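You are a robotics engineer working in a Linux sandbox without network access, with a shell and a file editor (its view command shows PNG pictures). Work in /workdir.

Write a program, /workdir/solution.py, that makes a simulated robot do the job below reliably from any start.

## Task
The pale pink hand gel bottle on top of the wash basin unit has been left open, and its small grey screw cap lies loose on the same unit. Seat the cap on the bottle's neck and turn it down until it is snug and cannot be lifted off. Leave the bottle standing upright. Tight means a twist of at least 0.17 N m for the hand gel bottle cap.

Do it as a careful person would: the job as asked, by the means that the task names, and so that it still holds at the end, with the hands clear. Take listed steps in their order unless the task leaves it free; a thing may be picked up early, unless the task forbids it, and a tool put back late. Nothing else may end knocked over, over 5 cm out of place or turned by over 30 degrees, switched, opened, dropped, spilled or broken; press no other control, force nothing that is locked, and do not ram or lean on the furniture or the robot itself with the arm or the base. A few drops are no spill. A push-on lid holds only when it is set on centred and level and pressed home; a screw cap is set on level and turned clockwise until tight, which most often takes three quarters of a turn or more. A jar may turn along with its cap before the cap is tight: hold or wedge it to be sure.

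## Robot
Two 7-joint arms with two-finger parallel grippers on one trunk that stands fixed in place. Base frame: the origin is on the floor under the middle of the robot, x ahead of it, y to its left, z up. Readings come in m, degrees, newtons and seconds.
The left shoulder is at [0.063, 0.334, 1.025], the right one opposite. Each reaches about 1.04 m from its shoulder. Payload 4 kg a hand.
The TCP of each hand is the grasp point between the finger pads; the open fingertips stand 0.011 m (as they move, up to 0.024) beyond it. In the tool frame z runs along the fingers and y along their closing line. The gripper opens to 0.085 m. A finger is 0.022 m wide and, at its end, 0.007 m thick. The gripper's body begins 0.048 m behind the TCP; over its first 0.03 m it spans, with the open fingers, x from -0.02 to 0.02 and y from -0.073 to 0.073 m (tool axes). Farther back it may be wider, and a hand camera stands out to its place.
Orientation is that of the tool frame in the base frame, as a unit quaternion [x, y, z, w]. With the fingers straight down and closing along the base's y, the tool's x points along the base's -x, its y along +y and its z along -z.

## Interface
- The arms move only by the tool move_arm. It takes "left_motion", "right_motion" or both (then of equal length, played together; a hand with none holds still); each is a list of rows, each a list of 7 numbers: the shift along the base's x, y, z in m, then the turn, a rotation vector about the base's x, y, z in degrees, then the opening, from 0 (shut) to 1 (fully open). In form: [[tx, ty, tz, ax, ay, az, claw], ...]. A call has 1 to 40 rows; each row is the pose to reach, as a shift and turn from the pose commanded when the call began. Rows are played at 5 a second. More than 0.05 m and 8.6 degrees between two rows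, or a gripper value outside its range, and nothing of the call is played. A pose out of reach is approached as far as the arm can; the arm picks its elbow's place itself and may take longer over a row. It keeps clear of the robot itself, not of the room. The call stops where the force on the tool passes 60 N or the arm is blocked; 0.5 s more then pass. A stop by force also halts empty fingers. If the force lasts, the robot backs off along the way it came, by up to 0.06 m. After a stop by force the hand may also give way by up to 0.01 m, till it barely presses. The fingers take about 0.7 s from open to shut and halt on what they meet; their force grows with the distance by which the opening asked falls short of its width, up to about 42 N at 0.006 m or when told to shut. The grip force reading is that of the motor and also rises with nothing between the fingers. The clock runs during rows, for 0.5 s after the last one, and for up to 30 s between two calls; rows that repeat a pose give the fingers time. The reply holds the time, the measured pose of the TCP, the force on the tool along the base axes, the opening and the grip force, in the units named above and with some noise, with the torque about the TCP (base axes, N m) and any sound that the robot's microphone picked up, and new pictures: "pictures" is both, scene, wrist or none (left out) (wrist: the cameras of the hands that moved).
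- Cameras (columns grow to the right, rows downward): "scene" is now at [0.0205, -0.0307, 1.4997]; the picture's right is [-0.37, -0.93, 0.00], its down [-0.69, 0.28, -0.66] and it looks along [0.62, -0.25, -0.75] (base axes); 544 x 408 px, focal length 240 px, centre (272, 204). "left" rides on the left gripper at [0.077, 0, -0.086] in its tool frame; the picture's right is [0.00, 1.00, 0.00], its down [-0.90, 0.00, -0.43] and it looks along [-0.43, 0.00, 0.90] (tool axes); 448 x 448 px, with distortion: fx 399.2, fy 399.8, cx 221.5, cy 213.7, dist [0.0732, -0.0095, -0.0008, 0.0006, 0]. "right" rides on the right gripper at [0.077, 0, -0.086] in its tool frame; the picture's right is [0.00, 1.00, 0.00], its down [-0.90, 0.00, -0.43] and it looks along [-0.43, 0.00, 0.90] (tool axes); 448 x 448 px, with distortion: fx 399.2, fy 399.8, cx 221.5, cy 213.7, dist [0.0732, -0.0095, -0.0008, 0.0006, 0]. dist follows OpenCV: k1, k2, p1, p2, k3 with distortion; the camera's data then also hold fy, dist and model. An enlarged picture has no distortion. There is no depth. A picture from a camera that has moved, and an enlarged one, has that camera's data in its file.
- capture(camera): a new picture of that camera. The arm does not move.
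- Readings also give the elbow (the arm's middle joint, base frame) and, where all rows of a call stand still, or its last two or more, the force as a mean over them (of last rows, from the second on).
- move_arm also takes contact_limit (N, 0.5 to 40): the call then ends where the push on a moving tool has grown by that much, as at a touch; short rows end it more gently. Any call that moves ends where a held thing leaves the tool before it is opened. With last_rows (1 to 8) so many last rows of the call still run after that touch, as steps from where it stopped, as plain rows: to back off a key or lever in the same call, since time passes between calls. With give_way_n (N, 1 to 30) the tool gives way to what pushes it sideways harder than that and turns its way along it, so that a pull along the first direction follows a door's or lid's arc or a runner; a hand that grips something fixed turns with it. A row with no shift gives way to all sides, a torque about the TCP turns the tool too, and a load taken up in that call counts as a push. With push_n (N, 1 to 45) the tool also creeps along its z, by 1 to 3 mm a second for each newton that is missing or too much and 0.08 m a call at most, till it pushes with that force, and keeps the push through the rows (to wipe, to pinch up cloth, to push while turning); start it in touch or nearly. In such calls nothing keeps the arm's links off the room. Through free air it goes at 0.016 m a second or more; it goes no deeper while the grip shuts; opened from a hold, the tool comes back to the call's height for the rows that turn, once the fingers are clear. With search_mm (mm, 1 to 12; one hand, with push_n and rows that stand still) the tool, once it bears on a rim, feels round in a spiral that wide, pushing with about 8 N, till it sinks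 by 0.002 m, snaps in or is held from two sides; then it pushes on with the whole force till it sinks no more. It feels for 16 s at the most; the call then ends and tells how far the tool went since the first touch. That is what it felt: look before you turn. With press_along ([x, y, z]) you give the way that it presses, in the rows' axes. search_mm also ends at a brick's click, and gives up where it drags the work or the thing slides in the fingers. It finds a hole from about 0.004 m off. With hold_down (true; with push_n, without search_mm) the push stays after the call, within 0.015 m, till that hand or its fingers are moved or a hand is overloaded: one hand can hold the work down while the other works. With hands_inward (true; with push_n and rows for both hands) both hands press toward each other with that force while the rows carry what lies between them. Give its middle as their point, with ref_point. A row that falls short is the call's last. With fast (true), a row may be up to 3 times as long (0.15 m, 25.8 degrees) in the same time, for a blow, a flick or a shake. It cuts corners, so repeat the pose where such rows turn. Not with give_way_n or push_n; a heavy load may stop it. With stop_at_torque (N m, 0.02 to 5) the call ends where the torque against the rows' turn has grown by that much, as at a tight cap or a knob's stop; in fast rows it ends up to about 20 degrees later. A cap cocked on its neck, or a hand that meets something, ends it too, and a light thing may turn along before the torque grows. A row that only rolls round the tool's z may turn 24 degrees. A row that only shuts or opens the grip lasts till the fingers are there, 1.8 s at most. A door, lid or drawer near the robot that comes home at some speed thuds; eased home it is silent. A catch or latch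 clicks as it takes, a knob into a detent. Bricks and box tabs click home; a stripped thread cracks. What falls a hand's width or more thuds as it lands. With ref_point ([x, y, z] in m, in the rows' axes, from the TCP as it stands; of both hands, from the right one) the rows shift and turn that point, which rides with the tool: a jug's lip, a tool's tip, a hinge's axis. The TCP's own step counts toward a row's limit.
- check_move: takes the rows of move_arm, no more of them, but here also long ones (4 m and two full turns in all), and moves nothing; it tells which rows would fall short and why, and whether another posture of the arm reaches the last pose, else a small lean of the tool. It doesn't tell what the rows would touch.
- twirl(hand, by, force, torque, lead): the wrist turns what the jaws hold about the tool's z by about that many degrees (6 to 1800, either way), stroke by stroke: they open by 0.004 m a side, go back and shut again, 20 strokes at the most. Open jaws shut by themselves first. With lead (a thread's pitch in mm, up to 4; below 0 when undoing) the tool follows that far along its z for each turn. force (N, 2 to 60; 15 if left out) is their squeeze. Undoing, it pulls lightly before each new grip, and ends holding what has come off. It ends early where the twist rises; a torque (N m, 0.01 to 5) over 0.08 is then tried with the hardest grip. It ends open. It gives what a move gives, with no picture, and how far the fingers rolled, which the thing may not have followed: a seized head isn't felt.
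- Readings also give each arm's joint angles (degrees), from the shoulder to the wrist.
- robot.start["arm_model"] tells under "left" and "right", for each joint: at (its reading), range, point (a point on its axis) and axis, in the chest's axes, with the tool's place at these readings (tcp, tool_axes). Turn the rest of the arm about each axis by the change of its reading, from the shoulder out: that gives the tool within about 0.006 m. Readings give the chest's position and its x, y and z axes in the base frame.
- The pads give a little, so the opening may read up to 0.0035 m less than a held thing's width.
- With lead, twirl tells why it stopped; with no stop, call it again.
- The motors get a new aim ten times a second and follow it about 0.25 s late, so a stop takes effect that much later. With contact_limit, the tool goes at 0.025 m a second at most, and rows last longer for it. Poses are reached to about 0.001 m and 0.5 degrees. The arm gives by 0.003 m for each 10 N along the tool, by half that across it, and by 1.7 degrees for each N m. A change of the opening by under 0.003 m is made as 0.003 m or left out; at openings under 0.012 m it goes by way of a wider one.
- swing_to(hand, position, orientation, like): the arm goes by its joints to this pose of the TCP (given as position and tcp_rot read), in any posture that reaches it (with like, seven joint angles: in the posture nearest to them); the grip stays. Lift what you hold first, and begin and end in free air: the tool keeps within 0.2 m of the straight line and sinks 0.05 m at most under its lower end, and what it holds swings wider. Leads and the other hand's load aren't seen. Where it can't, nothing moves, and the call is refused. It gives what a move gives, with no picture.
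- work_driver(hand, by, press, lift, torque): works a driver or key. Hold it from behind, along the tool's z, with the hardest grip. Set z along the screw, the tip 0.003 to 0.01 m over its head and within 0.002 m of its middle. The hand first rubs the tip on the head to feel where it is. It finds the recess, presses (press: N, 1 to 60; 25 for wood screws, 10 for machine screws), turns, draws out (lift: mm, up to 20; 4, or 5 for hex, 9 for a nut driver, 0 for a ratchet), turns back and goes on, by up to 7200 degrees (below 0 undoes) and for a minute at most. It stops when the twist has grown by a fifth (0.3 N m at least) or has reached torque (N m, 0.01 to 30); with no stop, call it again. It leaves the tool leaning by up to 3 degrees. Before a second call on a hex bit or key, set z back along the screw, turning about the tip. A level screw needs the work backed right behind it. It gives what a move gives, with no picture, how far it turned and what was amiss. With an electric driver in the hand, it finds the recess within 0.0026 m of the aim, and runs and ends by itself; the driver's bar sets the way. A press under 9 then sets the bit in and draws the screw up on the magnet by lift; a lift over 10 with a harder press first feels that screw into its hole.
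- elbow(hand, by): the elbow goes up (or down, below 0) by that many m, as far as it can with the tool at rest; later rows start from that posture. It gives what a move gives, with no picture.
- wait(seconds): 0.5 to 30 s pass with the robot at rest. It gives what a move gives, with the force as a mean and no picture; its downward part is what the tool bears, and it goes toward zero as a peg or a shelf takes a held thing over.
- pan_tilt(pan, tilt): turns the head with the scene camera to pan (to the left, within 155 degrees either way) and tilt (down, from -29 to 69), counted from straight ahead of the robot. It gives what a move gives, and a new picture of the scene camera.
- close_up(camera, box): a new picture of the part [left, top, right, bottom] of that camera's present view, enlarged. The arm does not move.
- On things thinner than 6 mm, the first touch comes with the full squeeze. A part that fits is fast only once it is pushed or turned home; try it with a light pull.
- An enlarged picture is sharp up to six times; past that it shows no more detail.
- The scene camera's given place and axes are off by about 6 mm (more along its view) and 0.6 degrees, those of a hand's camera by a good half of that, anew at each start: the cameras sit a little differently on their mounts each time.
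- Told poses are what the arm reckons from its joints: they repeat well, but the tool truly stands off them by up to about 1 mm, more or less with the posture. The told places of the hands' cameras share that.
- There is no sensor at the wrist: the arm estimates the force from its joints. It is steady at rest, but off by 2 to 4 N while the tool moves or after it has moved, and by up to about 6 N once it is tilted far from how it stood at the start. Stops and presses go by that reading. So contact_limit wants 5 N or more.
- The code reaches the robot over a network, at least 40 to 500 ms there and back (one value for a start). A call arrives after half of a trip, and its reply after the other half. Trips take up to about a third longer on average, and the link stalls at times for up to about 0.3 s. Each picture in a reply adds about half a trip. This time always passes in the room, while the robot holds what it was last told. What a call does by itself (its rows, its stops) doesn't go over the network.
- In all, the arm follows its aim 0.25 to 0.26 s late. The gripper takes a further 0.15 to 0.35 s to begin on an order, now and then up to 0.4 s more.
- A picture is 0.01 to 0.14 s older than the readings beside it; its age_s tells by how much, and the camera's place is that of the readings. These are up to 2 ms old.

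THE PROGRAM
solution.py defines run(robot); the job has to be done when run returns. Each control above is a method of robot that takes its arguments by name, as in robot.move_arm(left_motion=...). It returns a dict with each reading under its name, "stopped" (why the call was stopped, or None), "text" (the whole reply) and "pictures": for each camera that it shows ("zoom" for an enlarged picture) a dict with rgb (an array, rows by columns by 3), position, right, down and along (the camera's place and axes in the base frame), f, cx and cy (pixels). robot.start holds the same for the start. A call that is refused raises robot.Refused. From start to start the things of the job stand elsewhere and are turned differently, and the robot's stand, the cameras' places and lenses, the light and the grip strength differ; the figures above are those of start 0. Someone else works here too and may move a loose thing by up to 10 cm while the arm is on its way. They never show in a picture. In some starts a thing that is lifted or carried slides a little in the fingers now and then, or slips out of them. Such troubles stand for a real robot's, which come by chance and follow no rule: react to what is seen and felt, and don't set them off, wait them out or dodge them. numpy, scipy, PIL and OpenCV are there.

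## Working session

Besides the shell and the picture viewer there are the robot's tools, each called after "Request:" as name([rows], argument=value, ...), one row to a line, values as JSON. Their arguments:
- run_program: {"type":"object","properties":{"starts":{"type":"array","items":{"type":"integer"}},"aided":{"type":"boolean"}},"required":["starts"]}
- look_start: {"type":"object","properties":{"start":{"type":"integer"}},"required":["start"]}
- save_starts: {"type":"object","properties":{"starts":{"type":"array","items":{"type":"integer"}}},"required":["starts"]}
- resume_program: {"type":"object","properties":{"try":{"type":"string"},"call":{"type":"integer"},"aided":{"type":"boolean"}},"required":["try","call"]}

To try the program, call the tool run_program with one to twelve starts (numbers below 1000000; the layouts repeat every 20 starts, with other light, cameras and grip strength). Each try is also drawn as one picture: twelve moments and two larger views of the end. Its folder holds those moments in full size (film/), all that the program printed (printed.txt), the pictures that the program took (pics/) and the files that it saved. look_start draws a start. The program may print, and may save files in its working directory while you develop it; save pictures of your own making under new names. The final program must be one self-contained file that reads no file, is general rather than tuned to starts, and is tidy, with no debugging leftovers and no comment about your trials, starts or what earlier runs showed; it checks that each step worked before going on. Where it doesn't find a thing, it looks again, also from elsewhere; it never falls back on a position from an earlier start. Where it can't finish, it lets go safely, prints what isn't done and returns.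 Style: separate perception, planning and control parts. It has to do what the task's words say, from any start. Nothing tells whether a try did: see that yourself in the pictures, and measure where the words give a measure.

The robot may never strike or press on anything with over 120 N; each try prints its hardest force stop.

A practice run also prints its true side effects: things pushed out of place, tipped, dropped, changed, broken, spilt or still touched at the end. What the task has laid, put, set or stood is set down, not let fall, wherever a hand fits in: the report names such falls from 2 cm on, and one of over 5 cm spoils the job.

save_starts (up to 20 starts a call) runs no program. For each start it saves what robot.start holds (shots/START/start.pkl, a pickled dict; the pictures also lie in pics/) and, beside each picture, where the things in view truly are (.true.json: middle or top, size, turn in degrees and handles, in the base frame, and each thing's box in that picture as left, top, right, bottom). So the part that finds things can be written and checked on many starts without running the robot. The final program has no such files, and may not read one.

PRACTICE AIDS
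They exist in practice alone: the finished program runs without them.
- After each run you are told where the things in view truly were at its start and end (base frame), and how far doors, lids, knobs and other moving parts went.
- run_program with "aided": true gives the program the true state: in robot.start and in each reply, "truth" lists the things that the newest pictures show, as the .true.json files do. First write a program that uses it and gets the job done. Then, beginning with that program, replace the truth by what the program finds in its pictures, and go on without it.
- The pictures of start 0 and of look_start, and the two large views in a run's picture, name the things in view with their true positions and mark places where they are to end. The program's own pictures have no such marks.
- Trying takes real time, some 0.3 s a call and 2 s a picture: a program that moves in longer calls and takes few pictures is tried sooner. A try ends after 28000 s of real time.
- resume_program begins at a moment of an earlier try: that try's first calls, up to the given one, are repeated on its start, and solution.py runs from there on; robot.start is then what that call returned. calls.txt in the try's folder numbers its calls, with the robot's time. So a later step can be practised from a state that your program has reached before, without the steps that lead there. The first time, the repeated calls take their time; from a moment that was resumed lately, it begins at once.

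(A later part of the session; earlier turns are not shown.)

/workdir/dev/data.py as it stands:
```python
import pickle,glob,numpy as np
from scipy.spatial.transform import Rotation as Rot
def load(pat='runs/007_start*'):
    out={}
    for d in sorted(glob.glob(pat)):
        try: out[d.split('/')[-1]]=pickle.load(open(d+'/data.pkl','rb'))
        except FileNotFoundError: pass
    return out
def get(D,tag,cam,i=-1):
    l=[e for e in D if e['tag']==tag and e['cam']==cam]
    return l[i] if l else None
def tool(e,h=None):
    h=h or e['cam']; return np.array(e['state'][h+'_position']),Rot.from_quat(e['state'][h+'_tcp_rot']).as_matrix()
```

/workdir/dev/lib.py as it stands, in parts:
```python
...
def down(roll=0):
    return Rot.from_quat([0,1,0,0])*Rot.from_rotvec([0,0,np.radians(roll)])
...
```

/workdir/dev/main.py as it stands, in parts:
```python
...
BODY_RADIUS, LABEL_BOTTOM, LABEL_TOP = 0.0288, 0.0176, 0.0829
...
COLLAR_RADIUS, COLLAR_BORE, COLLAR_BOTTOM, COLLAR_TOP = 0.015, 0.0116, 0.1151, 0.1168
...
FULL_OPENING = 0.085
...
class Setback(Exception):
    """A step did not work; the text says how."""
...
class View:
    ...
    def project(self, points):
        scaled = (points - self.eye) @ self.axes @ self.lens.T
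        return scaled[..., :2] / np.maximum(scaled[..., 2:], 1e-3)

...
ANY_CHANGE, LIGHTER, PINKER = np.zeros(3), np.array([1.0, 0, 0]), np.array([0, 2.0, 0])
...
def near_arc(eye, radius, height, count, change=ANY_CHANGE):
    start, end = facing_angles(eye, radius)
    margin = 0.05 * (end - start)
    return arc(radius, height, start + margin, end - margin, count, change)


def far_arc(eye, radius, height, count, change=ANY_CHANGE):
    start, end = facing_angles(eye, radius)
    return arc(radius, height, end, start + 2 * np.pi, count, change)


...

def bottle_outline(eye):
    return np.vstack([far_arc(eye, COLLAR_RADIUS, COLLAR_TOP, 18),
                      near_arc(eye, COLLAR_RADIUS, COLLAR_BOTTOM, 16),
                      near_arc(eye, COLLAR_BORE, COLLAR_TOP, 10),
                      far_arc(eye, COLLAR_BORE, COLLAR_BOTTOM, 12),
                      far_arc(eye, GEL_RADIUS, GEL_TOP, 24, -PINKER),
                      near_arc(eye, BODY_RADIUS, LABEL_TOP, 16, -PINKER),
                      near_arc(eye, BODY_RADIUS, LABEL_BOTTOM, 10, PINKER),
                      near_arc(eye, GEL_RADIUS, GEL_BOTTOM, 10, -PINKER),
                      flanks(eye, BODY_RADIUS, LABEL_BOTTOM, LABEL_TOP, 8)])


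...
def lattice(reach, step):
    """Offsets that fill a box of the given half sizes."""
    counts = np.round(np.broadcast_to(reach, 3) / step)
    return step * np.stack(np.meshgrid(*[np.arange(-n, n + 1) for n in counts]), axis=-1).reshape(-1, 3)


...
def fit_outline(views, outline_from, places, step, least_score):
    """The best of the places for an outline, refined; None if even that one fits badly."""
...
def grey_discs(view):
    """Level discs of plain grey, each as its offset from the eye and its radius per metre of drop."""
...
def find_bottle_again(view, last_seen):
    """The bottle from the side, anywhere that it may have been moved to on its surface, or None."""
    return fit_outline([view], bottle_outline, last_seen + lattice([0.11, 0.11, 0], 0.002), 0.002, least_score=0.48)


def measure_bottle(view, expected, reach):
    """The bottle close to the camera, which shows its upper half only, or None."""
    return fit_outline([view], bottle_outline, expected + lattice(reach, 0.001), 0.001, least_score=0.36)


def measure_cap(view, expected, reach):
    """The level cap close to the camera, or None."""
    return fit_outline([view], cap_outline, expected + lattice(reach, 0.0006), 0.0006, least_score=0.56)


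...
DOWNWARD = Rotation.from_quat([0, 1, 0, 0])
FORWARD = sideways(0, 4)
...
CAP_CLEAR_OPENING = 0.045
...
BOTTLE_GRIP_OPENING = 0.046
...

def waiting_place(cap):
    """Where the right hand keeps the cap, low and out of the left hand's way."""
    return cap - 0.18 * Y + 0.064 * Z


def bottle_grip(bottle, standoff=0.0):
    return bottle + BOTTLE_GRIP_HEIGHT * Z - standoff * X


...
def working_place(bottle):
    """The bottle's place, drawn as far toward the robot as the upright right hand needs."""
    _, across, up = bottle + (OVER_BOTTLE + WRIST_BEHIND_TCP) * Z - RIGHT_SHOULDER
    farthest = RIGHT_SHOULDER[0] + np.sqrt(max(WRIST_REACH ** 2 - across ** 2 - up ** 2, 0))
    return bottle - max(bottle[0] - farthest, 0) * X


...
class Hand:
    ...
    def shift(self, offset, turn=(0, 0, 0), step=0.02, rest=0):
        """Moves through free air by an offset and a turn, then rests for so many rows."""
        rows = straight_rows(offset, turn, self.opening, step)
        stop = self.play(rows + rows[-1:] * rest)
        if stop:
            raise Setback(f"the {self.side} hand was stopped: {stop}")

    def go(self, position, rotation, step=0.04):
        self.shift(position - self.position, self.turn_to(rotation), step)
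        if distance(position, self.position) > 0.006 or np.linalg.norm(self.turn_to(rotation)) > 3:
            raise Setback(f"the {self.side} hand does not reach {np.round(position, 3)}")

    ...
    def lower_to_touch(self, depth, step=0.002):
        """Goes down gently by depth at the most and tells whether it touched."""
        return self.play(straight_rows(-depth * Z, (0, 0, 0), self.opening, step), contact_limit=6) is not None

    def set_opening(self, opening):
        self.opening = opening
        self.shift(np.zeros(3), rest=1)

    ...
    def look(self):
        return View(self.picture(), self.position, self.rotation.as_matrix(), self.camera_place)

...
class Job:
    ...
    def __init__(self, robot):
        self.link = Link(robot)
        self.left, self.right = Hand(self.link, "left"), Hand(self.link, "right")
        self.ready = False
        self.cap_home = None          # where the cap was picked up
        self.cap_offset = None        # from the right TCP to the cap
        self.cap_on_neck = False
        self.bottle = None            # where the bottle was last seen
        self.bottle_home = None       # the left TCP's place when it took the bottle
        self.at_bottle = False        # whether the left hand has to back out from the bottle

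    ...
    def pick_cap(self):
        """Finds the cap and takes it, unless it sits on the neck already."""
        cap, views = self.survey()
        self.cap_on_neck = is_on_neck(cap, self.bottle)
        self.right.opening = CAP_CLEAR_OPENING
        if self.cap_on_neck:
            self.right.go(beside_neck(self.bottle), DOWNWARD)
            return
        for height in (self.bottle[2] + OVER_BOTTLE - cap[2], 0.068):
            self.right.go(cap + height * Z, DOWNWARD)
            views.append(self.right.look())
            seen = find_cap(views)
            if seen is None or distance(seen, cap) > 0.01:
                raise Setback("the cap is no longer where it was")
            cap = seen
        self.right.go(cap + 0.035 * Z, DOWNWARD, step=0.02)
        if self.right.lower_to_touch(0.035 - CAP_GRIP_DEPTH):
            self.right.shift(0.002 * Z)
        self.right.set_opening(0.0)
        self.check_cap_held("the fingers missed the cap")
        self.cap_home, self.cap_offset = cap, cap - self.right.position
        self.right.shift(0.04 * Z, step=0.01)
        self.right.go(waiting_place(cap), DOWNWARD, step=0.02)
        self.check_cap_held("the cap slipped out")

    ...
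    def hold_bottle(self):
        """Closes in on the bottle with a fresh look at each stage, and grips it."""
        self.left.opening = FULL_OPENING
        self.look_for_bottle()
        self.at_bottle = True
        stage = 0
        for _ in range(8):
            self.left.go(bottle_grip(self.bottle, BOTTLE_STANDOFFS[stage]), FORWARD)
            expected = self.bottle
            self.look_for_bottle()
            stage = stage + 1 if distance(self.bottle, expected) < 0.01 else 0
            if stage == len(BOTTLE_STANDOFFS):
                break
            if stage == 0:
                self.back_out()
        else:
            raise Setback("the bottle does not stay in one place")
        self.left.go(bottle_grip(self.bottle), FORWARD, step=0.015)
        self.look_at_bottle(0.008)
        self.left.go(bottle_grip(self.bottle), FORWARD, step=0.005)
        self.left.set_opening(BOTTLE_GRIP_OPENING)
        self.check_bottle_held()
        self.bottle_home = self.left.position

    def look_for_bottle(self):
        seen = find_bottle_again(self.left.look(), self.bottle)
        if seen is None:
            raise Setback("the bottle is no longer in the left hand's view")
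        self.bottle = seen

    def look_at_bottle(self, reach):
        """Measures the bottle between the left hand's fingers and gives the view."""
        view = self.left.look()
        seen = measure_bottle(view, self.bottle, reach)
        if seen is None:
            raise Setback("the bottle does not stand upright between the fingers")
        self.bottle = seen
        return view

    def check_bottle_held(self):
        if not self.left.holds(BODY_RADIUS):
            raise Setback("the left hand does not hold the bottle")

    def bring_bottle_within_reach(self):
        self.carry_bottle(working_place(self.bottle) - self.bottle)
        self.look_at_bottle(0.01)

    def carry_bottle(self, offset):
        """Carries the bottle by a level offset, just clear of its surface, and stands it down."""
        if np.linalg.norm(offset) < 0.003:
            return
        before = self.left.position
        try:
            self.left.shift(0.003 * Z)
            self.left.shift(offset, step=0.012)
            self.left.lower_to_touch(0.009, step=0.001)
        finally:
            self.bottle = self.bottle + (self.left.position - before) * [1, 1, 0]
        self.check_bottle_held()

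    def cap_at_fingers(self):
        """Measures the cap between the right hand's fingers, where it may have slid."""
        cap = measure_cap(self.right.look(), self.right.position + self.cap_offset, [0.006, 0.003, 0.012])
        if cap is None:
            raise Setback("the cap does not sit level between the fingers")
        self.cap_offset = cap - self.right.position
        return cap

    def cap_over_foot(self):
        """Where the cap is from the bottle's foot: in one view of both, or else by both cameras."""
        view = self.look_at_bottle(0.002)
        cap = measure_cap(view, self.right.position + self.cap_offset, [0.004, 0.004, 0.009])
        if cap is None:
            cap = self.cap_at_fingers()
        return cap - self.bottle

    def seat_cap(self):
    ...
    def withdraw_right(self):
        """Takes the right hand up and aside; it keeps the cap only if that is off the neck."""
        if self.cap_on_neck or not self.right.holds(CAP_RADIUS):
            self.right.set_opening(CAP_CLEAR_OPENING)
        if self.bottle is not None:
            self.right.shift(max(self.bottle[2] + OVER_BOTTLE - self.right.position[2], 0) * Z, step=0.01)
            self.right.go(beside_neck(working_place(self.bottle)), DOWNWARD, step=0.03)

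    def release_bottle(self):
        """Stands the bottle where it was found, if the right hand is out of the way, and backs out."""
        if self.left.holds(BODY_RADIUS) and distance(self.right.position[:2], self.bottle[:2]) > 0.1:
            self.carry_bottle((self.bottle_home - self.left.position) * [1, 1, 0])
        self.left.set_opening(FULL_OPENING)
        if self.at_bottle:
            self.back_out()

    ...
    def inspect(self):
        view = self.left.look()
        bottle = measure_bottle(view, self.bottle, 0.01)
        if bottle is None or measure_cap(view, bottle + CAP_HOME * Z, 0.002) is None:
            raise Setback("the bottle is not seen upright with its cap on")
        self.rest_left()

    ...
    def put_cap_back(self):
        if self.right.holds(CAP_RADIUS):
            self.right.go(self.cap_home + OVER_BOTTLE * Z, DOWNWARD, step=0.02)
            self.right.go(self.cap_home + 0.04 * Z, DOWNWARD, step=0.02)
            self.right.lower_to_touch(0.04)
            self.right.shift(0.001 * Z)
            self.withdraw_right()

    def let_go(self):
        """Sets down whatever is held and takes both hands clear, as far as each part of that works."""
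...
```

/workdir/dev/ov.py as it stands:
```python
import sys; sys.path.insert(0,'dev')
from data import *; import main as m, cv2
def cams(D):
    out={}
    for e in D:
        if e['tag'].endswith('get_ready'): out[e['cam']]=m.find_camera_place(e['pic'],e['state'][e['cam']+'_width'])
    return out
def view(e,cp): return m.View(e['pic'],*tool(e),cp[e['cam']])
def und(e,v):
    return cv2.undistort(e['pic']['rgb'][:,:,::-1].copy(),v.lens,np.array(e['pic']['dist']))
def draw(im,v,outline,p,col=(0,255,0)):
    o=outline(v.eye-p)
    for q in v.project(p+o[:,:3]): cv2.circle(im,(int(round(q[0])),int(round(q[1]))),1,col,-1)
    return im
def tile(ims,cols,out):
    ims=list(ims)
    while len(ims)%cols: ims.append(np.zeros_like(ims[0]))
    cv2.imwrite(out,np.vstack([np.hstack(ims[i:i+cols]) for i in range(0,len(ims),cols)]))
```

```bash
cd /workdir && grep -A3 -h "release_bottle/back_out" runs/009_start{1,17,23}/log.txt | grep fit; python - <<'E'
p='dev/main.py'; s=open(p).read()
def rep(a,b):
    global s
    assert s.count(a)==1,(s.count(a),a); s=s.replace(a,b)
rep('''def bottle_outline(eye):
    return np.vstack([far_arc(eye, COLLAR_RADIUS, COLLAR_TOP, 18),''','''def bottle_top_outline(eye):
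    return np.vstack([far_arc(eye, COLLAR_RADIUS, COLLAR_TOP, 18),''')
rep('''                      near_arc(eye, BODY_RADIUS, LABEL_TOP, 16, -PINKER),
''','''                      near_arc(eye, BODY_RADIUS, LABEL_TOP, 16, -PINKER)])


def bottle_outline(eye):
    return np.vstack([bottle_top_outline(eye),
''')
rep('''def measure_bottle(view, expected, reach):
    """The bottle close to the camera, which shows its upper half only, or None."""
    return fit_outline([view], bottle_outline, expected + lattice(reach, 0.001), 0.001, least_score=0.36)
''','''def measure_bottle(view, expected):
    """The bottle close to the camera, which shows its upper half only, or None."""
    places = expected + lattice([0.014, 0.01, 0.004], 0.001)
    return fit_outline([view], bottle_top_outline, places, 0.001, least_score=0.44)
''')
rep('''def waiting_place(cap):
    """Where the right hand keeps the cap, low and out of the left hand's way."""
    return cap - 0.18 * Y + 0.064 * Z
''','''def waiting_place(cap, bottle):
    """Where the right hand keeps the cap, low and out of the left hand's way."""
    return np.array([cap[0], min(cap[1], bottle[1] - 0.18), bottle[2] + 0.075])
''')
rep('''        self.bottle_home = None       # the left TCP's place when it took the bottle
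''','''        self.bottle_home = None       # where the bottle was taken from
        self.bottle_offset = None     # from the left TCP to the bottle
''')
rep('''        self.right.shift(0.04 * Z, step=0.01)
        self.right.go(waiting_place(cap), DOWNWARD, step=0.02)
''','''        aside = waiting_place(cap, self.bottle)
        self.right.shift((aside - self.right.position) * Z, step=0.01)
        self.right.go(aside, DOWNWARD, step=0.02)
''')
rep('''        self.left.go(bottle_grip(self.bottle), FORWARD, step=0.015)
        self.look_at_bottle(0.008)
        self.left.go(bottle_grip(self.bottle), FORWARD, step=0.005)
        self.left.set_opening(BOTTLE_GRIP_OPENING)
        self.check_bottle_held()
        self.bottle_home = self.left.position
''','''        self.left.go(bottle_grip(self.bottle), FORWARD, step=0.015)
        self.bottle_home = self.bottle
        self.grip_bottle()

    def grip_bottle(self):
        """Centres the open hand on the bottle, grips it and notes how it sits there."""
        self.look_between_fingers()
        self.left.go(bottle_grip(self.bottle), FORWARD, step=0.005)
        self.left.set_opening(BOTTLE_GRIP_OPENING)
        self.check_bottle_held()
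        self.look_between_fingers()
        self.bottle_offset = self.bottle - self.left.position
''')
rep('''    def look_at_bottle(self, reach):
        """Measures the bottle between the left hand's fingers and gives the view."""
        view = self.left.look()
        seen = measure_bottle(view, self.bottle, reach)
        if seen is None:
            raise Setback("the bottle does not stand upright between the fingers")
        self.bottle = seen
        return view
''','''    def look_between_fingers(self):
        seen = measure_bottle(self.left.look(), self.bottle)
        if seen is None:
            raise Setback("the bottle does not stand upright between the fingers")
        self.bottle = seen
''')
rep('''        self.carry_bottle(working_place(self.bottle) - self.bottle)
        self.look_at_bottle(0.01)

    def carry_bottle(self, offset):
        """Carries the bottle by a level offset, just clear of its surface, and stands it down."""
        if np.linalg.norm(offset) < 0.003:
            return
        before = self.left.position
        try:
            self.left.shift(0.003 * Z)
            self.left.shift(offset, step=0.012)
            self.left.lower_to_touch(0.009, step=0.001)
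        finally:
            self.bottle = self.bottle + (self.left.position - before) * [1, 1, 0]
        self.check_bottle_held()
''','''        """Moves the bottle if need be; it then settles upright on its own before a fresh grip."""
        if self.carry_bottle(working_place(self.bottle)):
            self.left.set_opening(FULL_OPENING)
            self.grip_bottle()

    def carry_bottle(self, place):
        """Carries the bottle low over its surface and stands it down; tells whether it had to."""
        offset = (place - self.bottle) * [1, 1, 0]
        if np.linalg.norm(offset) < 0.004:
            return False
        before = self.left.position
        try:
            self.left.shift(0.009 * Z, step=0.005)
            self.left.shift(offset, step=0.012)
            self.left.lower_to_touch(0.016, step=0.0015)
        finally:
            self.bottle = self.bottle + (self.left.position - before) * [1, 1, 0]
        return True
''')
rep('''        """Where the cap is from the bottle's foot: in one view of both, or else by both cameras."""
        view = self.look_at_bottle(0.002)
        cap = measure_cap(view, self.right.position + self.cap_offset, [0.004, 0.004, 0.009])
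        if cap is None:
            cap = self.cap_at_fingers()
        return cap - self.bottle
''','''        """Where the cap is from the held bottle's foot, if possible by the camera that measured the bottle."""
        self.check_bottle_held()
        cap = measure_cap(self.left.look(), self.right.position + self.cap_offset, [0.004, 0.004, 0.009])
        if cap is None:
            cap = self.cap_at_fingers()
        return cap - (self.left.position + self.bottle_offset)
''')
rep('''            self.carry_bottle((self.bottle_home - self.left.position) * [1, 1, 0])
''','''            self.carry_bottle(self.bottle_home)
''')
rep('''        bottle = measure_bottle(view, self.bottle, 0.01)
''','''        bottle = find_bottle_again(view, self.bottle)
''')
rep('''            self.right.shift(0.001 * Z)
            self.withdraw_right()
''','''            self.right.shift(0.001 * Z)
            self.right.set_opening(CAP_CLEAR_OPENING)
            self.withdraw_right()
''')
open(p,'w').write(s)
E
cat dev/main.py dev/harness.py > solution.py; python -c "import solution"
```

```text
   fit measure_bottle [0.6698, 0.0525, 0.8276] 0.62
   fit measure_cap [0.6696, 0.0524, 0.956] 0.67
   fit measure_bottle [0.6218, 0.0023, 0.8278] 0.60
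   fit measure_cap [0.6229, 0.0017, 0.9558] 0.72
   fit measure_bottle [0.6052, 0.0576, 0.8279] 0.63
   fit measure_cap [0.6039, 0.057, 0.9565] 0.72
```

Request:
run_program(starts=[12,24,25,26,27,29,30,31,32,33,34,35], aided=true)

```text
start 12: the program ran to its end; ended at 128 s after 79 calls; force stops 0; side effects: none; picture: runs/010_start12/film.png
truly, at the start (base frame, m): hand gel bottle middle [0.671, 0.001, 0.894], turned -62.0 degrees; hand gel bottle cap middle [0.52, -0.005, 0.836], turned 180.0 degrees
truly, at the end (base frame, m): hand gel bottle middle [0.67, 0.0, 0.895], turned -63.0 degrees; hand gel bottle cap middle [0.67, 0.0, 0.957], turned -90.0 degrees; night oil bottle cap middle [0.865, -0.009, 0.936], turned -80.0 degrees; nail brush middle [0.875, -0.099, 0.841], turned -100.0 degrees; night oil bottle middle [0.865, -0.009, 0.884], turned -80.0 degrees; yellow toothbrush button middle [0.915, -0.068, 0.95], slid to -0.0 (shut 0.0, open 0.003); cold basin tap middle [0.8, -0.427, 0.945], turned to 0.0 degrees (shut 0.0, open 150.0); toothbrush beaker middle [0.915, -0.169, 0.881], turned -90.0 degrees; toothpaste tube middle [0.931, -0.181, 0.924], turned -90.0 degrees; electric toothbrush middle [0.93, -0.074, 0.96], turned -110.0 degrees; basin plug middle [0.615, -0.402, 0.73], turned 180.0 degrees; face wash tube middle [0.925, -0.337, 0.917], turned -110.0 degrees; cleansing water bottle cap middle [0.95, 0.006, 1.007], turned -80.0 degrees; cleansing water bottle middle [0.95, 0.006, 0.92], turned -80.0 degrees
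truly, parts that move: hot basin tap turns from 0 (shut) to 150 (open) degrees: 0 at the start, 0 to 0 on the way, 0 at the end; yellow toothbrush button slides from 0 (shut) to 3 (open) mm: -0 at the start, -0 to -0 on the way, -0 at the end; cold basin tap turns from 0 (shut) to 150 (open) degrees: 0 at the start, 0 to 0 on the way, 0 at the end
Done: the cap is tight on the upright bottle.

start 24: the program ran to its end; ended at 141 s after 78 calls; force stops 0; side effects: none; picture: runs/010_start24/film.png
truly, at the start (base frame, m): hand gel bottle middle [0.671, 0.001, 0.894], turned 160.0 degrees; hand gel bottle cap middle [0.57, -0.005, 0.836], turned 180.0 degrees
truly, at the end (base frame, m): hand gel bottle middle [0.672, 0.001, 0.895], turned 154.0 degrees; hand gel bottle cap middle [0.672, 0.001, 0.957], turned -93.0 degrees; hot basin tap middle [0.85, -0.225, 0.945], turned to 0.0 degrees (shut 0.0, open 150.0); night oil bottle cap middle [0.915, -0.009, 0.936], turned -80.0 degrees; basin plug middle [0.665, -0.402, 0.73], turned 180.0 degrees; cold basin tap middle [0.85, -0.427, 0.945], turned to 0.0 degrees (shut 0.0, open 150.0); nail brush middle [0.925, -0.099, 0.841], turned -100.0 degrees; night oil bottle middle [0.915, -0.009, 0.884], turned -80.0 degrees; yellow toothbrush button middle [0.965, -0.068, 0.95], slid to -0.0 (shut 0.0, open 0.003); toothbrush beaker middle [0.965, -0.169, 0.881], turned -90.0 degrees; toothpaste tube middle [0.981, -0.181, 0.924], turned -90.0 degrees; electric toothbrush middle [0.98, -0.074, 0.96], turned -110.0 degrees; face wash tube middle [0.975, -0.337, 0.917], turned -110.0 degrees; cleansing water bottle cap middle [1.0, 0.006, 1.007], turned -80.0 degrees
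truly, parts that move: hot basin tap turns from 0 (shut) to 150 (open) degrees: 0 at the start, 0 to 0 on the way, 0 at the end; washing machine start button slides from 0 (shut) to 2 (open) mm: -0 at the start, -0 to -0 on the way, -0 at the end; yellow toothbrush button slides from 0 (shut) to 3 (open) mm: -0 at the start, -0 to -0 on the way, -0 at the end; cold basin tap turns from 0 (shut) to 150 (open) degrees: 0 at the start, 0 to 0 on the way, 0 at the end
Done: the cap is tight on the upright bottle.

start 25: the program ran to its end; ended at 131 s after 81 calls; force stops 0; side effects: none; picture: runs/010_start25/film.png
truly, at the start (base frame, m): hand gel bottle middle [0.638, 0.002, 0.894], turned 92.0 degrees; hand gel bottle cap middle [0.52, -0.005, 0.836], turned -180.0 degrees; hot basin tap middle [0.8, -0.225, 0.945], turned to 0.0 degrees (shut 0.0, open 150.0); washing machine start button middle [0.414, 0.408, 0.76], slid to -0.0 (shut 0.0, open 0.002)
truly, at the end (base frame, m): hand gel bottle middle [0.638, 0.001, 0.895], turned 92.0 degrees; hand gel bottle cap middle [0.638, 0.001, 0.957], turned -90.0 degrees; hot basin tap middle [0.8, -0.225, 0.945], turned to 0.0 degrees (shut 0.0, open 150.0); night oil bottle cap middle [0.865, -0.008, 0.936], turned -80.0 degrees; nail brush middle [0.875, -0.099, 0.841], turned -100.0 degrees; night oil bottle middle [0.865, -0.008, 0.884], turned -80.0 degrees; yellow toothbrush button middle [0.915, -0.068, 0.95], slid to -0.0 (shut 0.0, open 0.003); cold basin tap middle [0.8, -0.427, 0.945], turned to 0.0 degrees (shut 0.0, open 150.0); toothbrush beaker middle [0.915, -0.168, 0.881], turned -90.0 degrees; toothpaste tube middle [0.931, -0.18, 0.924], turned -90.0 degrees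; electric toothbrush middle [0.93, -0.073, 0.96], turned -110.0 degrees; basin plug middle [0.615, -0.402, 0.73], turned -180.0 degrees; face wash tube middle [0.925, -0.337, 0.917], turned -110.0 degrees; cleansing water bottle cap middle [0.95, 0.006, 1.007], turned -80.0 degrees; cleansing water bottle middle [0.95, 0.006, 0.92], turned -80.0 degrees
truly, parts that move: hot basin tap turns from 0 (shut) to 150 (open) degrees: 0 at the start, 0 to 0 on the way, 0 at the end; washing machine start button slides from 0 (shut) to 2 (open) mm: -0 at the start, -0 to -0 on the way, -0 at the end; yellow toothbrush button slides from 0 (shut) to 3 (open) mm: -0 at the start, -0 to -0 on the way, -0 at the end; cold basin tap turns from 0 (shut) to 150 (open) degrees: 0 at the start, 0 to 0 on the way, 0 at the end
Done: the cap is tight on the upright bottle.

start 26: the program ran to its end; ended at 126 s after 80 calls; force stops 0; side effects: none; picture: runs/010_start26/film.png
truly, at the start (base frame, m): hand gel bottle middle [0.671, 0.002, 0.894], turned -84.0 degrees; hand gel bottle cap middle [0.57, -0.005, 0.836], turned -180.0 degrees
truly, at the end (base frame, m): hand gel bottle middle [0.671, 0.003, 0.895], turned -83.0 degrees; hand gel bottle cap middle [0.671, 0.003, 0.957], turned -89.0 degrees; hot basin tap middle [0.85, -0.225, 0.945], turned to 0.0 degrees (shut 0.0, open 150.0); night oil bottle cap middle [0.915, -0.008, 0.936], turned -80.0 degrees; basin plug middle [0.665, -0.402, 0.73], turned -180.0 degrees; nail brush middle [0.925, -0.099, 0.841], turned -100.0 degrees; cold basin tap middle [0.85, -0.427, 0.945], turned to 0.0 degrees (shut 0.0, open 150.0); night oil bottle middle [0.915, -0.008, 0.884], turned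 -80.0 degrees; yellow toothbrush button middle [0.965, -0.068, 0.95], slid to -0.0 (shut 0.0, open 0.003); toothbrush beaker middle [0.965, -0.168, 0.881], turned -90.0 degrees; toothpaste tube middle [0.981, -0.18, 0.924], turned -90.0 degrees; electric toothbrush middle [0.98, -0.073, 0.96], turned -110.0 degrees; face wash tube middle [0.975, -0.337, 0.917], turned -110.0 degrees; cleansing water bottle cap middle [1.0, 0.006, 1.007], turned -80.0 degrees
truly, parts that move: washing machine start button slides from 0 (shut) to 2 (open) mm: -0 at the start, -0 to -0 on the way, -0 at the end; hot basin tap turns from 0 (shut) to 150 (open) degrees: 0 at the start, 0 to 0 on the way, 0 at the end; yellow toothbrush button slides from 0 (shut) to 3 (open) mm: -0 at the start, -0 to -0 on the way, -0 at the end; cold basin tap turns from 0 (shut) to 150 (open) degrees: 0 at the start, 0 to 0 on the way, 0 at the end
Done: the cap is tight on the upright bottle.

start 27: the program ran to its end; ended at 127 s after 79 calls; force stops 0; side effects: none; picture: runs/010_start27/film.png
truly, at the start (base frame, m): hand gel bottle middle [0.638, 0.003, 0.894], turned -127.0 degrees; hand gel bottle cap middle [0.52, -0.005, 0.836], turned -180.0 degrees; washing machine start button middle [0.414, 0.408, 0.76], slid to -0.0 (shut 0.0, open 0.002)
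truly, at the end (base frame, m): hand gel bottle middle [0.638, 0.003, 0.895], turned -128.0 degrees; hand gel bottle cap middle [0.638, 0.003, 0.957], turned -90.0 degrees; hot basin tap middle [0.8, -0.225, 0.945], turned to 0.0 degrees (shut 0.0, open 150.0); night oil bottle cap middle [0.865, -0.008, 0.936], turned -80.0 degrees; nail brush middle [0.875, -0.099, 0.841], turned -100.0 degrees; night oil bottle middle [0.865, -0.008, 0.884], turned -80.0 degrees; yellow toothbrush button middle [0.915, -0.068, 0.95], slid to -0.0 (shut 0.0, open 0.003); cold basin tap middle [0.8, -0.427, 0.945], turned to 0.0 degrees (shut 0.0, open 150.0); toothbrush beaker middle [0.915, -0.168, 0.881], turned -90.0 degrees; toothpaste tube middle [0.931, -0.18, 0.924], turned -90.0 degrees; electric toothbrush middle [0.93, -0.073, 0.96], turned -110.0 degrees; basin plug middle [0.615, -0.402, 0.73], turned -180.0 degrees; face wash tube middle [0.925, -0.337, 0.917], turned -110.0 degrees; cleansing water bottle cap middle [0.95, 0.006, 1.007], turned -80.0 degrees; cleansing water bottle middle [0.95, 0.006, 0.92], turned -80.0 degrees
truly, parts that move: washing machine start button slides from 0 (shut) to 2 (open) mm: -0 at the start, -0 to -0 on the way, -0 at the end; hot basin tap turns from 0 (shut) to 150 (open) degrees: 0 at the start, 0 to 0 on the way, 0 at the end; yellow toothbrush button slides from 0 (shut) to 3 (open) mm: -0 at the start, -0 to -0 on the way, -0 at the end; cold basin tap turns from 0 (shut) to 150 (open) degrees: 0 at the start, 0 to 0 on the way, 0 at the end
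Done: the cap is tight on the upright bottle.

start 29: the program ran to its end; ended at 102 s after 88 calls; force stops 0; side effects: none; picture: runs/010_start29/film.png
truly, at the start (base frame, m): hand gel bottle middle [0.666, 0.006, 0.894], turned -70.0 degrees; hand gel bottle cap middle [0.57, -0.005, 0.836], turned 180.0 degrees; washing machine start button middle [0.464, 0.408, 0.76], slid to -0.0 (shut 0.0, open 0.002)
truly, at the end (base frame, m): hand gel bottle middle [0.666, 0.006, 0.894], turned -70.0 degrees; hand gel bottle cap middle [0.57, -0.005, 0.836], turned 180.0 degrees; hot basin tap middle [0.85, -0.225, 0.945], turned to 0.0 degrees (shut 0.0, open 150.0); night oil bottle cap middle [0.915, -0.009, 0.936], turned -80.0 degrees; basin plug middle [0.665, -0.402, 0.73], turned 180.0 degrees; nail brush middle [0.925, -0.099, 0.841], turned -100.0 degrees; cold basin tap middle [0.85, -0.427, 0.945], turned to 0.0 degrees (shut 0.0, open 150.0); night oil bottle middle [0.915, -0.009, 0.884], turned -80.0 degrees; yellow toothbrush button middle [0.965, -0.068, 0.95], slid to -0.0 (shut 0.0, open 0.003); toothbrush beaker middle [0.965, -0.169, 0.881], turned -90.0 degrees; toothpaste tube middle [0.981, -0.181, 0.924], turned -90.0 degrees; electric toothbrush middle [0.98, -0.074, 0.96], turned -110.0 degrees
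truly, parts that move: washing machine start button slides from 0 (shut) to 2 (open) mm: -0 at the start, -0 to -0 on the way, -0 at the end; hot basin tap turns from 0 (shut) to 150 (open) degrees: 0 at the start, 0 to 0 on the way, 0 at the end; yellow toothbrush button slides from 0 (shut) to 3 (open) mm: -0 at the start, -0 to -0 on the way, -0 at the end; cold basin tap turns from 0 (shut) to 150 (open) degrees: 0 at the start, 0 to 0 on the way, 0 at the end
Setback: the cap is nowhere to be seen standing upright.
Setback: the cap is nowhere to be seen standing upright.
Setback: the cap is nowhere to be seen standing upright.
Setback: the cap is nowhere to be seen standing upright.
Not done: the cap is not known to be tight on the bottle.

start 30: the program ran to its end; ended at 122 s after 80 calls; force stops 0; side effects: none; picture: runs/010_start30/film.png
truly, at the start (base frame, m): hand gel bottle middle [0.632, 0.049, 0.894], turned -170.0 degrees; hand gel bottle cap middle [0.52, 0.045, 0.836], turned 180.0 degrees; hot basin tap middle [0.8, -0.175, 0.945], turned to 0.0 degrees (shut 0.0, open 150.0)
truly, at the end (base frame, m): hand gel bottle middle [0.632, 0.048, 0.895], turned -170.0 degrees; hand gel bottle cap middle [0.632, 0.048, 0.957], turned -91.0 degrees; hot basin tap middle [0.8, -0.175, 0.945], turned to 0.0 degrees (shut 0.0, open 150.0); night oil bottle cap middle [0.865, 0.041, 0.936], turned -80.0 degrees; nail brush middle [0.875, -0.049, 0.841], turned -100.0 degrees; cold basin tap middle [0.8, -0.377, 0.945], turned to 0.0 degrees (shut 0.0, open 150.0); night oil bottle middle [0.865, 0.041, 0.884], turned -80.0 degrees; basin plug middle [0.615, -0.352, 0.73], turned 180.0 degrees; yellow toothbrush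 button middle [0.915, -0.018, 0.95], slid to -0.0 (shut 0.0, open 0.003); toothbrush beaker middle [0.915, -0.119, 0.881], turned -90.0 degrees; toothpaste tube middle [0.931, -0.131, 0.924], turned -90.0 degrees; electric toothbrush middle [0.93, -0.024, 0.96], turned -110.0 degrees; face wash tube middle [0.925, -0.287, 0.917], turned -110.0 degrees; cleansing water bottle cap middle [0.95, 0.056, 1.007], turned -80.0 degrees; cleansing water bottle middle [0.95, 0.056, 0.92], turned -80.0 degrees
truly, parts that move: hot basin tap turns from 0 (shut) to 150 (open) degrees: 0 at the start, 0 to 0 on the way, 0 at the end; washing machine start button slides from 0 (shut) to 2 (open) mm: -0 at the start, -0 to -0 on the way, -0 at the end; yellow toothbrush button slides from 0 (shut) to 3 (open) mm: -0 at the start, -0 to -0 on the way, -0 at the end; cold basin tap turns from 0 (shut) to 150 (open) degrees: 0 at the start, 0 to 0 on the way, 0 at the end
Done: the cap is tight on the upright bottle.

start 31: the program ran to its end; ended at 155 s after 97 calls; force stops 0; side effects: none; picture: runs/010_start31/film.png
truly, at the start (base frame, m): hand gel bottle middle [0.624, -0.048, 0.894], turned -58.0 degrees; hand gel bottle cap middle [0.52, -0.055, 0.836], turned 180.0 degrees
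truly, at the end (base frame, m): hand gel bottle middle [0.624, -0.048, 0.895], turned -58.0 degrees; hand gel bottle cap middle [0.624, -0.048, 0.957], turned -91.0 degrees; hot basin tap middle [0.8, -0.275, 0.945], turned to 0.0 degrees (shut 0.0, open 150.0); night oil bottle cap middle [0.865, -0.059, 0.936], turned -80.0 degrees; nail brush middle [0.875, -0.149, 0.841], turned -100.0 degrees; night oil bottle middle [0.865, -0.059, 0.884], turned -80.0 degrees; yellow toothbrush button middle [0.915, -0.118, 0.95], slid to -0.0 (shut 0.0, open 0.003); cold basin tap middle [0.8, -0.477, 0.945], turned to 0.0 degrees (shut 0.0, open 150.0); toothbrush beaker middle [0.915, -0.219, 0.881], turned -90.0 degrees; toothpaste tube middle [0.931, -0.231, 0.924], turned -90.0 degrees; electric toothbrush middle [0.93, -0.124, 0.96], turned -110.0 degrees; basin plug middle [0.615, -0.452, 0.73], turned 180.0 degrees; face wash tube middle [0.925, -0.387, 0.917], turned -110.0 degrees; cleansing water bottle cap middle [0.95, -0.044, 1.007], turned -80.0 degrees; cleansing water bottle middle [0.95, -0.044, 0.92], turned -80.0 degrees; toothbrush middle [0.905, -0.507, 0.918], turned -90.0 degrees
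truly, parts that move: hot basin tap turns from 0 (shut) to 150 (open) degrees: 0 at the start, 0 to 0 on the way, 0 at the end; washing machine start button slides from 0 (shut) to 2 (open) mm: -0 at the start, -0 to -0 on the way, -0 at the end; yellow toothbrush button slides from 0 (shut) to 3 (open) mm: -0 at the start, -0 to -0 on the way, -0 at the end; cold basin tap turns from 0 (shut) to 150 (open) degrees: 0 at the start, 0 to 0 on the way, 0 at the end
Setback: the right hand does not reach [ 0.624 -0.047  0.978].
Done: the cap is tight on the upright bottle.

start 32: the program ran to its end; ended at 131 s after 87 calls; force stops 0; side effects: none; picture: runs/010_start32/film.png
truly, at the start (base frame, m): hand gel bottle middle [0.671, 0.001, 0.894], turned -62.0 degrees; hand gel bottle cap middle [0.52, -0.005, 0.836], turned 180.0 degrees; hot basin tap middle [0.8, -0.225, 0.945], turned to 0.0 degrees (shut 0.0, open 150.0); washing machine start button middle [0.414, 0.408, 0.76], slid to -0.0 (shut 0.0, open 0.002)
truly, at the end (base frame, m): hand gel bottle middle [0.671, 0.0, 0.895], turned -63.0 degrees; hand gel bottle cap middle [0.671, 0.0, 0.957], turned -90.0 degrees; night oil bottle cap middle [0.865, -0.009, 0.936], turned -80.0 degrees; nail brush middle [0.875, -0.099, 0.841], turned -100.0 degrees; night oil bottle middle [0.865, -0.009, 0.884], turned -80.0 degrees; cold basin tap middle [0.8, -0.427, 0.945], turned to 0.0 degrees (shut 0.0, open 150.0); yellow toothbrush button middle [0.915, -0.068, 0.95], slid to -0.0 (shut 0.0, open 0.003); toothbrush beaker middle [0.915, -0.169, 0.881], turned -90.0 degrees; toothpaste tube middle [0.931, -0.181, 0.924], turned -90.0 degrees; electric toothbrush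 middle [0.93, -0.074, 0.96], turned -110.0 degrees; basin plug middle [0.615, -0.402, 0.73], turned 180.0 degrees; face wash tube middle [0.925, -0.337, 0.917], turned -110.0 degrees; cleansing water bottle cap middle [0.95, 0.006, 1.007], turned -80.0 degrees; cleansing water bottle middle [0.95, 0.006, 0.92], turned -80.0 degrees
truly, parts that move: hot basin tap turns from 0 (shut) to 150 (open) degrees: 0 at the start, 0 to 0 on the way, 0 at the end; washing machine start button slides from 0 (shut) to 2 (open) mm: -0 at the start, -0 to -0 on the way, -0 at the end; yellow toothbrush button slides from 0 (shut) to 3 (open) mm: -0 at the start, -0 to -0 on the way, -0 at the end; cold basin tap turns from 0 (shut) to 150 (open) degrees: 0 at the start, 0 to 0 on the way, 0 at the end
Done: the cap is tight on the upright bottle.

start 33: the program ran to its end; ended at 134 s after 88 calls; force stops 0; side effects: none; picture: runs/010_start33/film.png
truly, at the start (base frame, m): hand gel bottle middle [0.672, 0.058, 0.894], turned -178.0 degrees; hand gel bottle cap middle [0.57, 0.045, 0.836], turned 180.0 degrees
truly, at the end (base frame, m): hand gel bottle middle [0.672, 0.057, 0.895], turned -179.0 degrees; hand gel bottle cap middle [0.672, 0.057, 0.957], turned -91.0 degrees; hot basin tap middle [0.85, -0.175, 0.945], turned to 0.0 degrees (shut 0.0, open 150.0); basin plug middle [0.665, -0.352, 0.73], turned 180.0 degrees; night oil bottle cap middle [0.915, 0.041, 0.936], turned -80.0 degrees; cold basin tap middle [0.85, -0.377, 0.945], turned to 0.0 degrees (shut 0.0, open 150.0); nail brush middle [0.925, -0.049, 0.841], turned -100.0 degrees; night oil bottle middle [0.915, 0.041, 0.884], turned -80.0 degrees; yellow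 toothbrush button middle [0.965, -0.018, 0.95], slid to -0.0 (shut 0.0, open 0.003); toothbrush beaker middle [0.965, -0.119, 0.881], turned -90.0 degrees; toothpaste tube middle [0.981, -0.131, 0.924], turned -90.0 degrees
truly, parts that move: washing machine start button slides from 0 (shut) to 2 (open) mm: -0 at the start, -0 to -0 on the way, -0 at the end; hot basin tap turns from 0 (shut) to 150 (open) degrees: 0 at the start, 0 to 0 on the way, 0 at the end; yellow toothbrush button slides from 0 (shut) to 3 (open) mm: -0 at the start, -0 to -0 on the way, -0 at the end; cold basin tap turns from 0 (shut) to 150 (open) degrees: 0 at the start, 0 to 0 on the way, 0 at the end
Done: the cap is tight on the upright bottle.

start 34: the program ran to its end; ended at 146 s after 76 calls; force stops 0; side effects: none; picture: runs/010_start34/film.png
truly, at the start (base frame, m): hand gel bottle middle [0.606, 0.053, 0.894], turned -103.0 degrees; hand gel bottle cap middle [0.52, 0.045, 0.836], turned 180.0 degrees; washing machine start button middle [0.414, 0.458, 0.76], slid to -0.0 (shut 0.0, open 0.002)
truly, at the end (base frame, m): hand gel bottle middle [0.606, 0.053, 0.895], turned -103.0 degrees; hand gel bottle cap middle [0.606, 0.053, 0.957], turned -87.0 degrees; hot basin tap middle [0.8, -0.175, 0.945], turned to 0.0 degrees (shut 0.0, open 150.0); night oil bottle cap middle [0.865, 0.041, 0.936], turned -80.0 degrees; nail brush middle [0.875, -0.049, 0.841], turned -100.0 degrees; night oil bottle middle [0.865, 0.041, 0.884], turned -80.0 degrees; cold basin tap middle [0.8, -0.377, 0.945], turned to 0.0 degrees (shut 0.0, open 150.0); basin plug middle [0.615, -0.352, 0.73], turned 180.0 degrees; yellow toothbrush button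 middle [0.915, -0.018, 0.95], slid to -0.0 (shut 0.0, open 0.003); toothbrush beaker middle [0.915, -0.119, 0.881], turned -90.0 degrees; toothpaste tube middle [0.931, -0.131, 0.924], turned -90.0 degrees; electric toothbrush middle [0.93, -0.024, 0.96], turned -110.0 degrees; face wash tube middle [0.925, -0.287, 0.917], turned -110.0 degrees; cleansing water bottle cap middle [0.95, 0.056, 1.007], turned -80.0 degrees; cleansing water bottle middle [0.95, 0.056, 0.92], turned -80.0 degrees
truly, parts that move: washing machine start button slides from 0 (shut) to 2 (open) mm: -0 at the start, -0 to -0 on the way, -0 at the end; hot basin tap turns from 0 (shut) to 150 (open) degrees: 0 at the start, 0 to 0 on the way, 0 at the end; yellow toothbrush button slides from 0 (shut) to 3 (open) mm: -0 at the start, -0 to -0 on the way, -0 at the end; cold basin tap turns from 0 (shut) to 150 (open) degrees: 0 at the start, 0 to 0 on the way, 0 at the end
Done: the cap is tight on the upright bottle.

start 35: the program ran to its end; ended at 144 s after 82 calls; force stops 0; side effects: none; picture: runs/010_start35/film.png
truly, at the start (base frame, m): hand gel bottle middle [0.727, 0.002, 0.894], turned 176.0 degrees; hand gel bottle cap middle [0.57, -0.005, 0.836], turned 180.0 degrees
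truly, at the end (base frame, m): hand gel bottle middle [0.728, 0.002, 0.895], turned 175.0 degrees; hand gel bottle cap middle [0.728, 0.002, 0.957], turned -90.0 degrees; night oil bottle cap middle [0.915, -0.009, 0.936], turned -80.0 degrees; basin plug middle [0.665, -0.402, 0.73], turned 180.0 degrees; cold basin tap middle [0.85, -0.427, 0.945], turned to 0.0 degrees (shut 0.0, open 150.0); nail brush middle [0.925, -0.099, 0.841], turned -100.0 degrees; night oil bottle middle [0.915, -0.009, 0.884], turned -80.0 degrees; yellow toothbrush button middle [0.965, -0.068, 0.95], slid to -0.0 (shut 0.0, open 0.003); toothbrush beaker middle [0.965, -0.169, 0.881], turned -90.0 degrees; toothpaste tube middle [0.981, -0.181, 0.924], turned -90.0 degrees; electric toothbrush middle [0.98, -0.074, 0.96], turned -110.0 degrees; face wash tube middle [0.975, -0.337, 0.917], turned -110.0 degrees; cleansing water bottle cap middle [1.0, 0.006, 1.007], turned -80.0 degrees
truly, parts that move: hot basin tap turns from 0 (shut) to 150 (open) degrees: 0 at the start, 0 to 0 on the way, 0 at the end; washing machine start button slides from 0 (shut) to 2 (open) mm: -0 at the start, -0 to -0 on the way, -0 at the end; yellow toothbrush button slides from 0 (shut) to 3 (open) mm: -0 at the start, -0 to -0 on the way, -0 at the end; cold basin tap turns from 0 (shut) to 150 (open) degrees: 0 at the start, 0 to 0 on the way, 0 at the end
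Done: the cap is tight on the upright bottle.
```

```bash
cd /workdir && cat > dev/t17.py <<'E'
from ov import *
D=load('runs/010_start29')['010_start29']; cp=cams(D); ims=[]
E=[e for e in D if 'survey' in e['tag']][:3]
for e in E:
    v=view(e,cp); c=np.array([.57,-.005,.844]); u,w=np.int32(v.project(c))
    print(u,w,v.tones[w-3:w+4,u-3:u+4].mean((0,1)),[(np.round(d,3),round(r,3)) for d,r in m.grey_discs(v)],(c-v.eye)/(v.eye-c)[2],m.CAP_FACE_RADIUS/(v.eye-c)[2])
    ims.append(und(e,v))
for e in E:
    view_=view(e,cp)
    light, red, blue = cv2.split(cv2.GaussianBlur(view_.tones, (0, 0), 0.9))
    slope = np.hypot(cv2.Sobel(light, -1, 1, 0), cv2.Sobel(light, -1, 0, 1)) / 8
    plain = slope < max(0.006, 2.2 * np.quantile(slope, 0.25))
    grey = (light > -0.85) & (light < -0.15) & (np.abs(red + 0.02) < 0.05) & (np.abs(blue - 0.02) < 0.05)
    ims.append(np.uint8(np.dstack([plain,grey,plain&grey])*200))
tile(ims,3,'/tmp/a.png')
E
python dev/t17.py; grep -n -E "seat_cap|turn_cap|let_go" runs/010_start31/log.txt | cut -c1-420 | head -22
```

```text
285 218 [-0.23390935 -0.06600167  0.07395294] [] [ 0.48769901  0.17636794 -1.        ] 0.04068059333386814
191 175 [-0.28345668 -0.04821629  0.06941883] [] [ 0.36313351 -0.07959973 -1.        ] 0.04588690526356836
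337 128 [-0.26623955 -0.04849526  0.06996322] [] [ 0.23828887  0.29968675 -1.        ] 0.04590866075463549
29:32 t45 seat_cap move_ r[0.5936, -0.2078, 1.0045] F[0.3, -0.2, -0.7] T0.04,0.11 w0.0304 j7=147 b[0.624, -0.048, 0.895]y-58t0 c[0.594, -0.208, 0.982]y180t1  
30:33 t48 seat_cap move_ r[0.6241, -0.0464, 1.0058] F[1.3, -0.2, -0.5] T0.06,0.13 w0.0304 j7=140 b[0.624, -0.048, 0.895]y-58t0 c[0.625, -0.047, 0.987]y180t0  
32:35 t50 seat_cap move_ r[0.6246, -0.0487, 0.989] F[1.7, 0.8, 0.5] T0.01,0.12 w0.0304 j7=139 b[0.624, -0.048, 0.895]y-58t0 c[0.625, -0.049, 0.97]y180t0  
34:37 t51 seat_cap move_ r[0.6231, -0.047, 0.989] F[1.7, 0.9, 1.0] T0.03,0.12 w0.0304 j7=139 b[0.624, -0.048, 0.895]y-58t0 c[0.624, -0.047, 0.971]y180t0  
36:39 t52 seat_cap move_ r[0.6243, -0.0473, 0.9895] F[1.6, 1.6, 1.4] T0.0,0.15 w0.0304 j7=139 b[0.624, -0.048, 0.895]y-58t0 c[0.625, -0.048, 0.971]y180t0  
38:41 t53 seat_cap move_ r[0.6231, -0.0484, 0.9897] F[1.2, 1.3, 0.7] T0.04,0.12 w0.0304 j7=139 b[0.624, -0.048, 0.895]y-58t0 c[0.624, -0.049, 0.971]y180t0  
39:42 t54 seat_cap move_ r[0.6231, -0.0479, 0.9874] F[1.4, 0.9, 0.5] T0.04,0.14 w0.0304 j7=139 b[0.624, -0.048, 0.895]y-58t0 c[0.624, -0.048, 0.969]y180t0 stopped in row 5 (right hand): the force on the tool changed by as muc 
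41:44 t72 seat_cap move_ r[0.6236, -0.0471, 0.9779] F[3.0, -2.1, 8.1] T0.05,0.06 w0.0304 j7=139 b[0.624, -0.048, 0.895]y-58t0 c[0.624, -0.048, 0.96]y180t0  ['the right tool went since the first touch: [0.0002, 0.0007, 0.0]']
43:46 t75 turn_cap_down/straddle_cap move_ r[0.6238, -0.0472, 0.9778] F[2.7, -0.3, -0.3] T0.09,0.03 w0.0452 j7=139 b[0.624, -0.048, 0.895]y-58t0 c[0.624, -0.048, 0.96]y179t0  
44:47 t75 turn_cap_down/straddle_cap move_ r[0.6221, -0.0452, 0.9719] F[1.4, 0.7, -1.8] T0.07,0.01 w0.0452 j7=139 b[0.624, -0.048, 0.895]y-58t0 c[0.624, -0.048, 0.96]y179t0  
45:48 t76 let_go/withdraw_right move_ r[0.6226, -0.0454, 0.9721] F[2.1, -0.1, -1.2] T0.03,0.02 w0.0452 j7=139 b[0.624, -0.048, 0.895]y-58t0 c[0.624, -0.048, 0.96]y179t0  
46:49 t78 let_go/withdraw_right move_ r[0.6222, -0.045, 1.0052] F[1.2, -1.0, -1.2] T0.03,0.03 w0.0452 j7=140 b[0.624, -0.048, 0.895]y-58t0 c[0.624, -0.048, 0.96]y179t0  
47:50 t80 let_go/withdraw_right move_ r[0.5944, -0.2076, 1.0056] F[0.9, -0.6, 0.0] T0.02,0.02 w0.0452 j7=148 b[0.624, -0.048, 0.895]y-58t0 c[0.624, -0.048, 0.96]y179t0  
48:51 t81 let_go/release_bottle move_ l[0.6223, -0.0475, 0.9086] F[0.3, 0.4, -2.0] T0.05,0.02 w0.0852 j7=10 b[0.624, -0.048, 0.895]y-58t0 c[0.624, -0.048, 0.96]y179t0  
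49:52 t83 let_go/release_bottle/back_out move_ l[0.4938, -0.0468, 0.9089] F[0.8, -1.2, -2.2] T0.04,0.25 w0.0852 j7=6 b[0.624, -0.048, 0.895]y-58t0 c[0.624, -0.048, 0.96]y179t0  
50:53 t85 let_go/rest_left move_ l[0.3699, 0.079, 0.96] F[1.1, -2.4, -2.0] T0.02,0.28 w0.0852 j7=-15 b[0.624, -0.048, 0.895]y-58t0 c[0.624, -0.048, 0.96]y179t0  
67:71 t104 turn_cap_down/straddle_cap move_ r[0.6239, -0.0474, 1.0051] F[0.7, -1.0, -1.5] T0.01,0.09 w0.0452 j7=141 b[0.625, -0.048, 0.895]y-58t0 c[0.625, -0.048, 0.96]y179t0  
68:72 t105 turn_cap_down/straddle_cap move_ r[0.6249, -0.0475, 1.0052] F[1.5, -1.0, -1.1] T0.0,0.07 w0.0452 j7=140 b[0.625, -0.048, 0.895]y-58t0 c[0.625, -0.048, 0.96]y179t0  
70:74 t107 turn_cap_down/straddle_cap move_ r[0.6231, -0.0477, 0.9759] F[1.7, 0.7, 0.9] T0.08,0.08 w0.0452 j7=139 b[0.625, -0.048, 0.895]y-58t0 c[0.625, -0.048, 0.96]y179t0  
71:75 t127 turn_cap_down/twirl twirl r[0.6248, -0.0474, 0.9734] F[1.2, 0.3, -1.3] T0.02,0.23 w0.0456 j7=-54 b[0.625, -0.048, 0.895]y-58t0 c[0.625, -0.048, 0.957]y-89t0 the twist at the wrist rose to the torque asked for ['fingers rolled: 248.0', 'strokes: 3']
72:76 t128 turn_cap_down/twirl move_ r[0.6248, -0.0474, 0.9734] F[1.1, 0.1, -1.3] T0.02,0.26 w0.0456 j7=-54 b[0.625, -0.048, 0.895]y-58t0 c[0.625, -0.048, 0.957]y-89t0  
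73:77 t133 turn_cap_down/twirl move_ r[0.6247, -0.0477, 0.9734] F[1.9, -1.0, 0.7] T0.01,0.24 w0.0456 j7=127 b[0.624, -0.048, 0.895]y-58t0 c[0.624, -0.048, 0.957]y-89t0  
```

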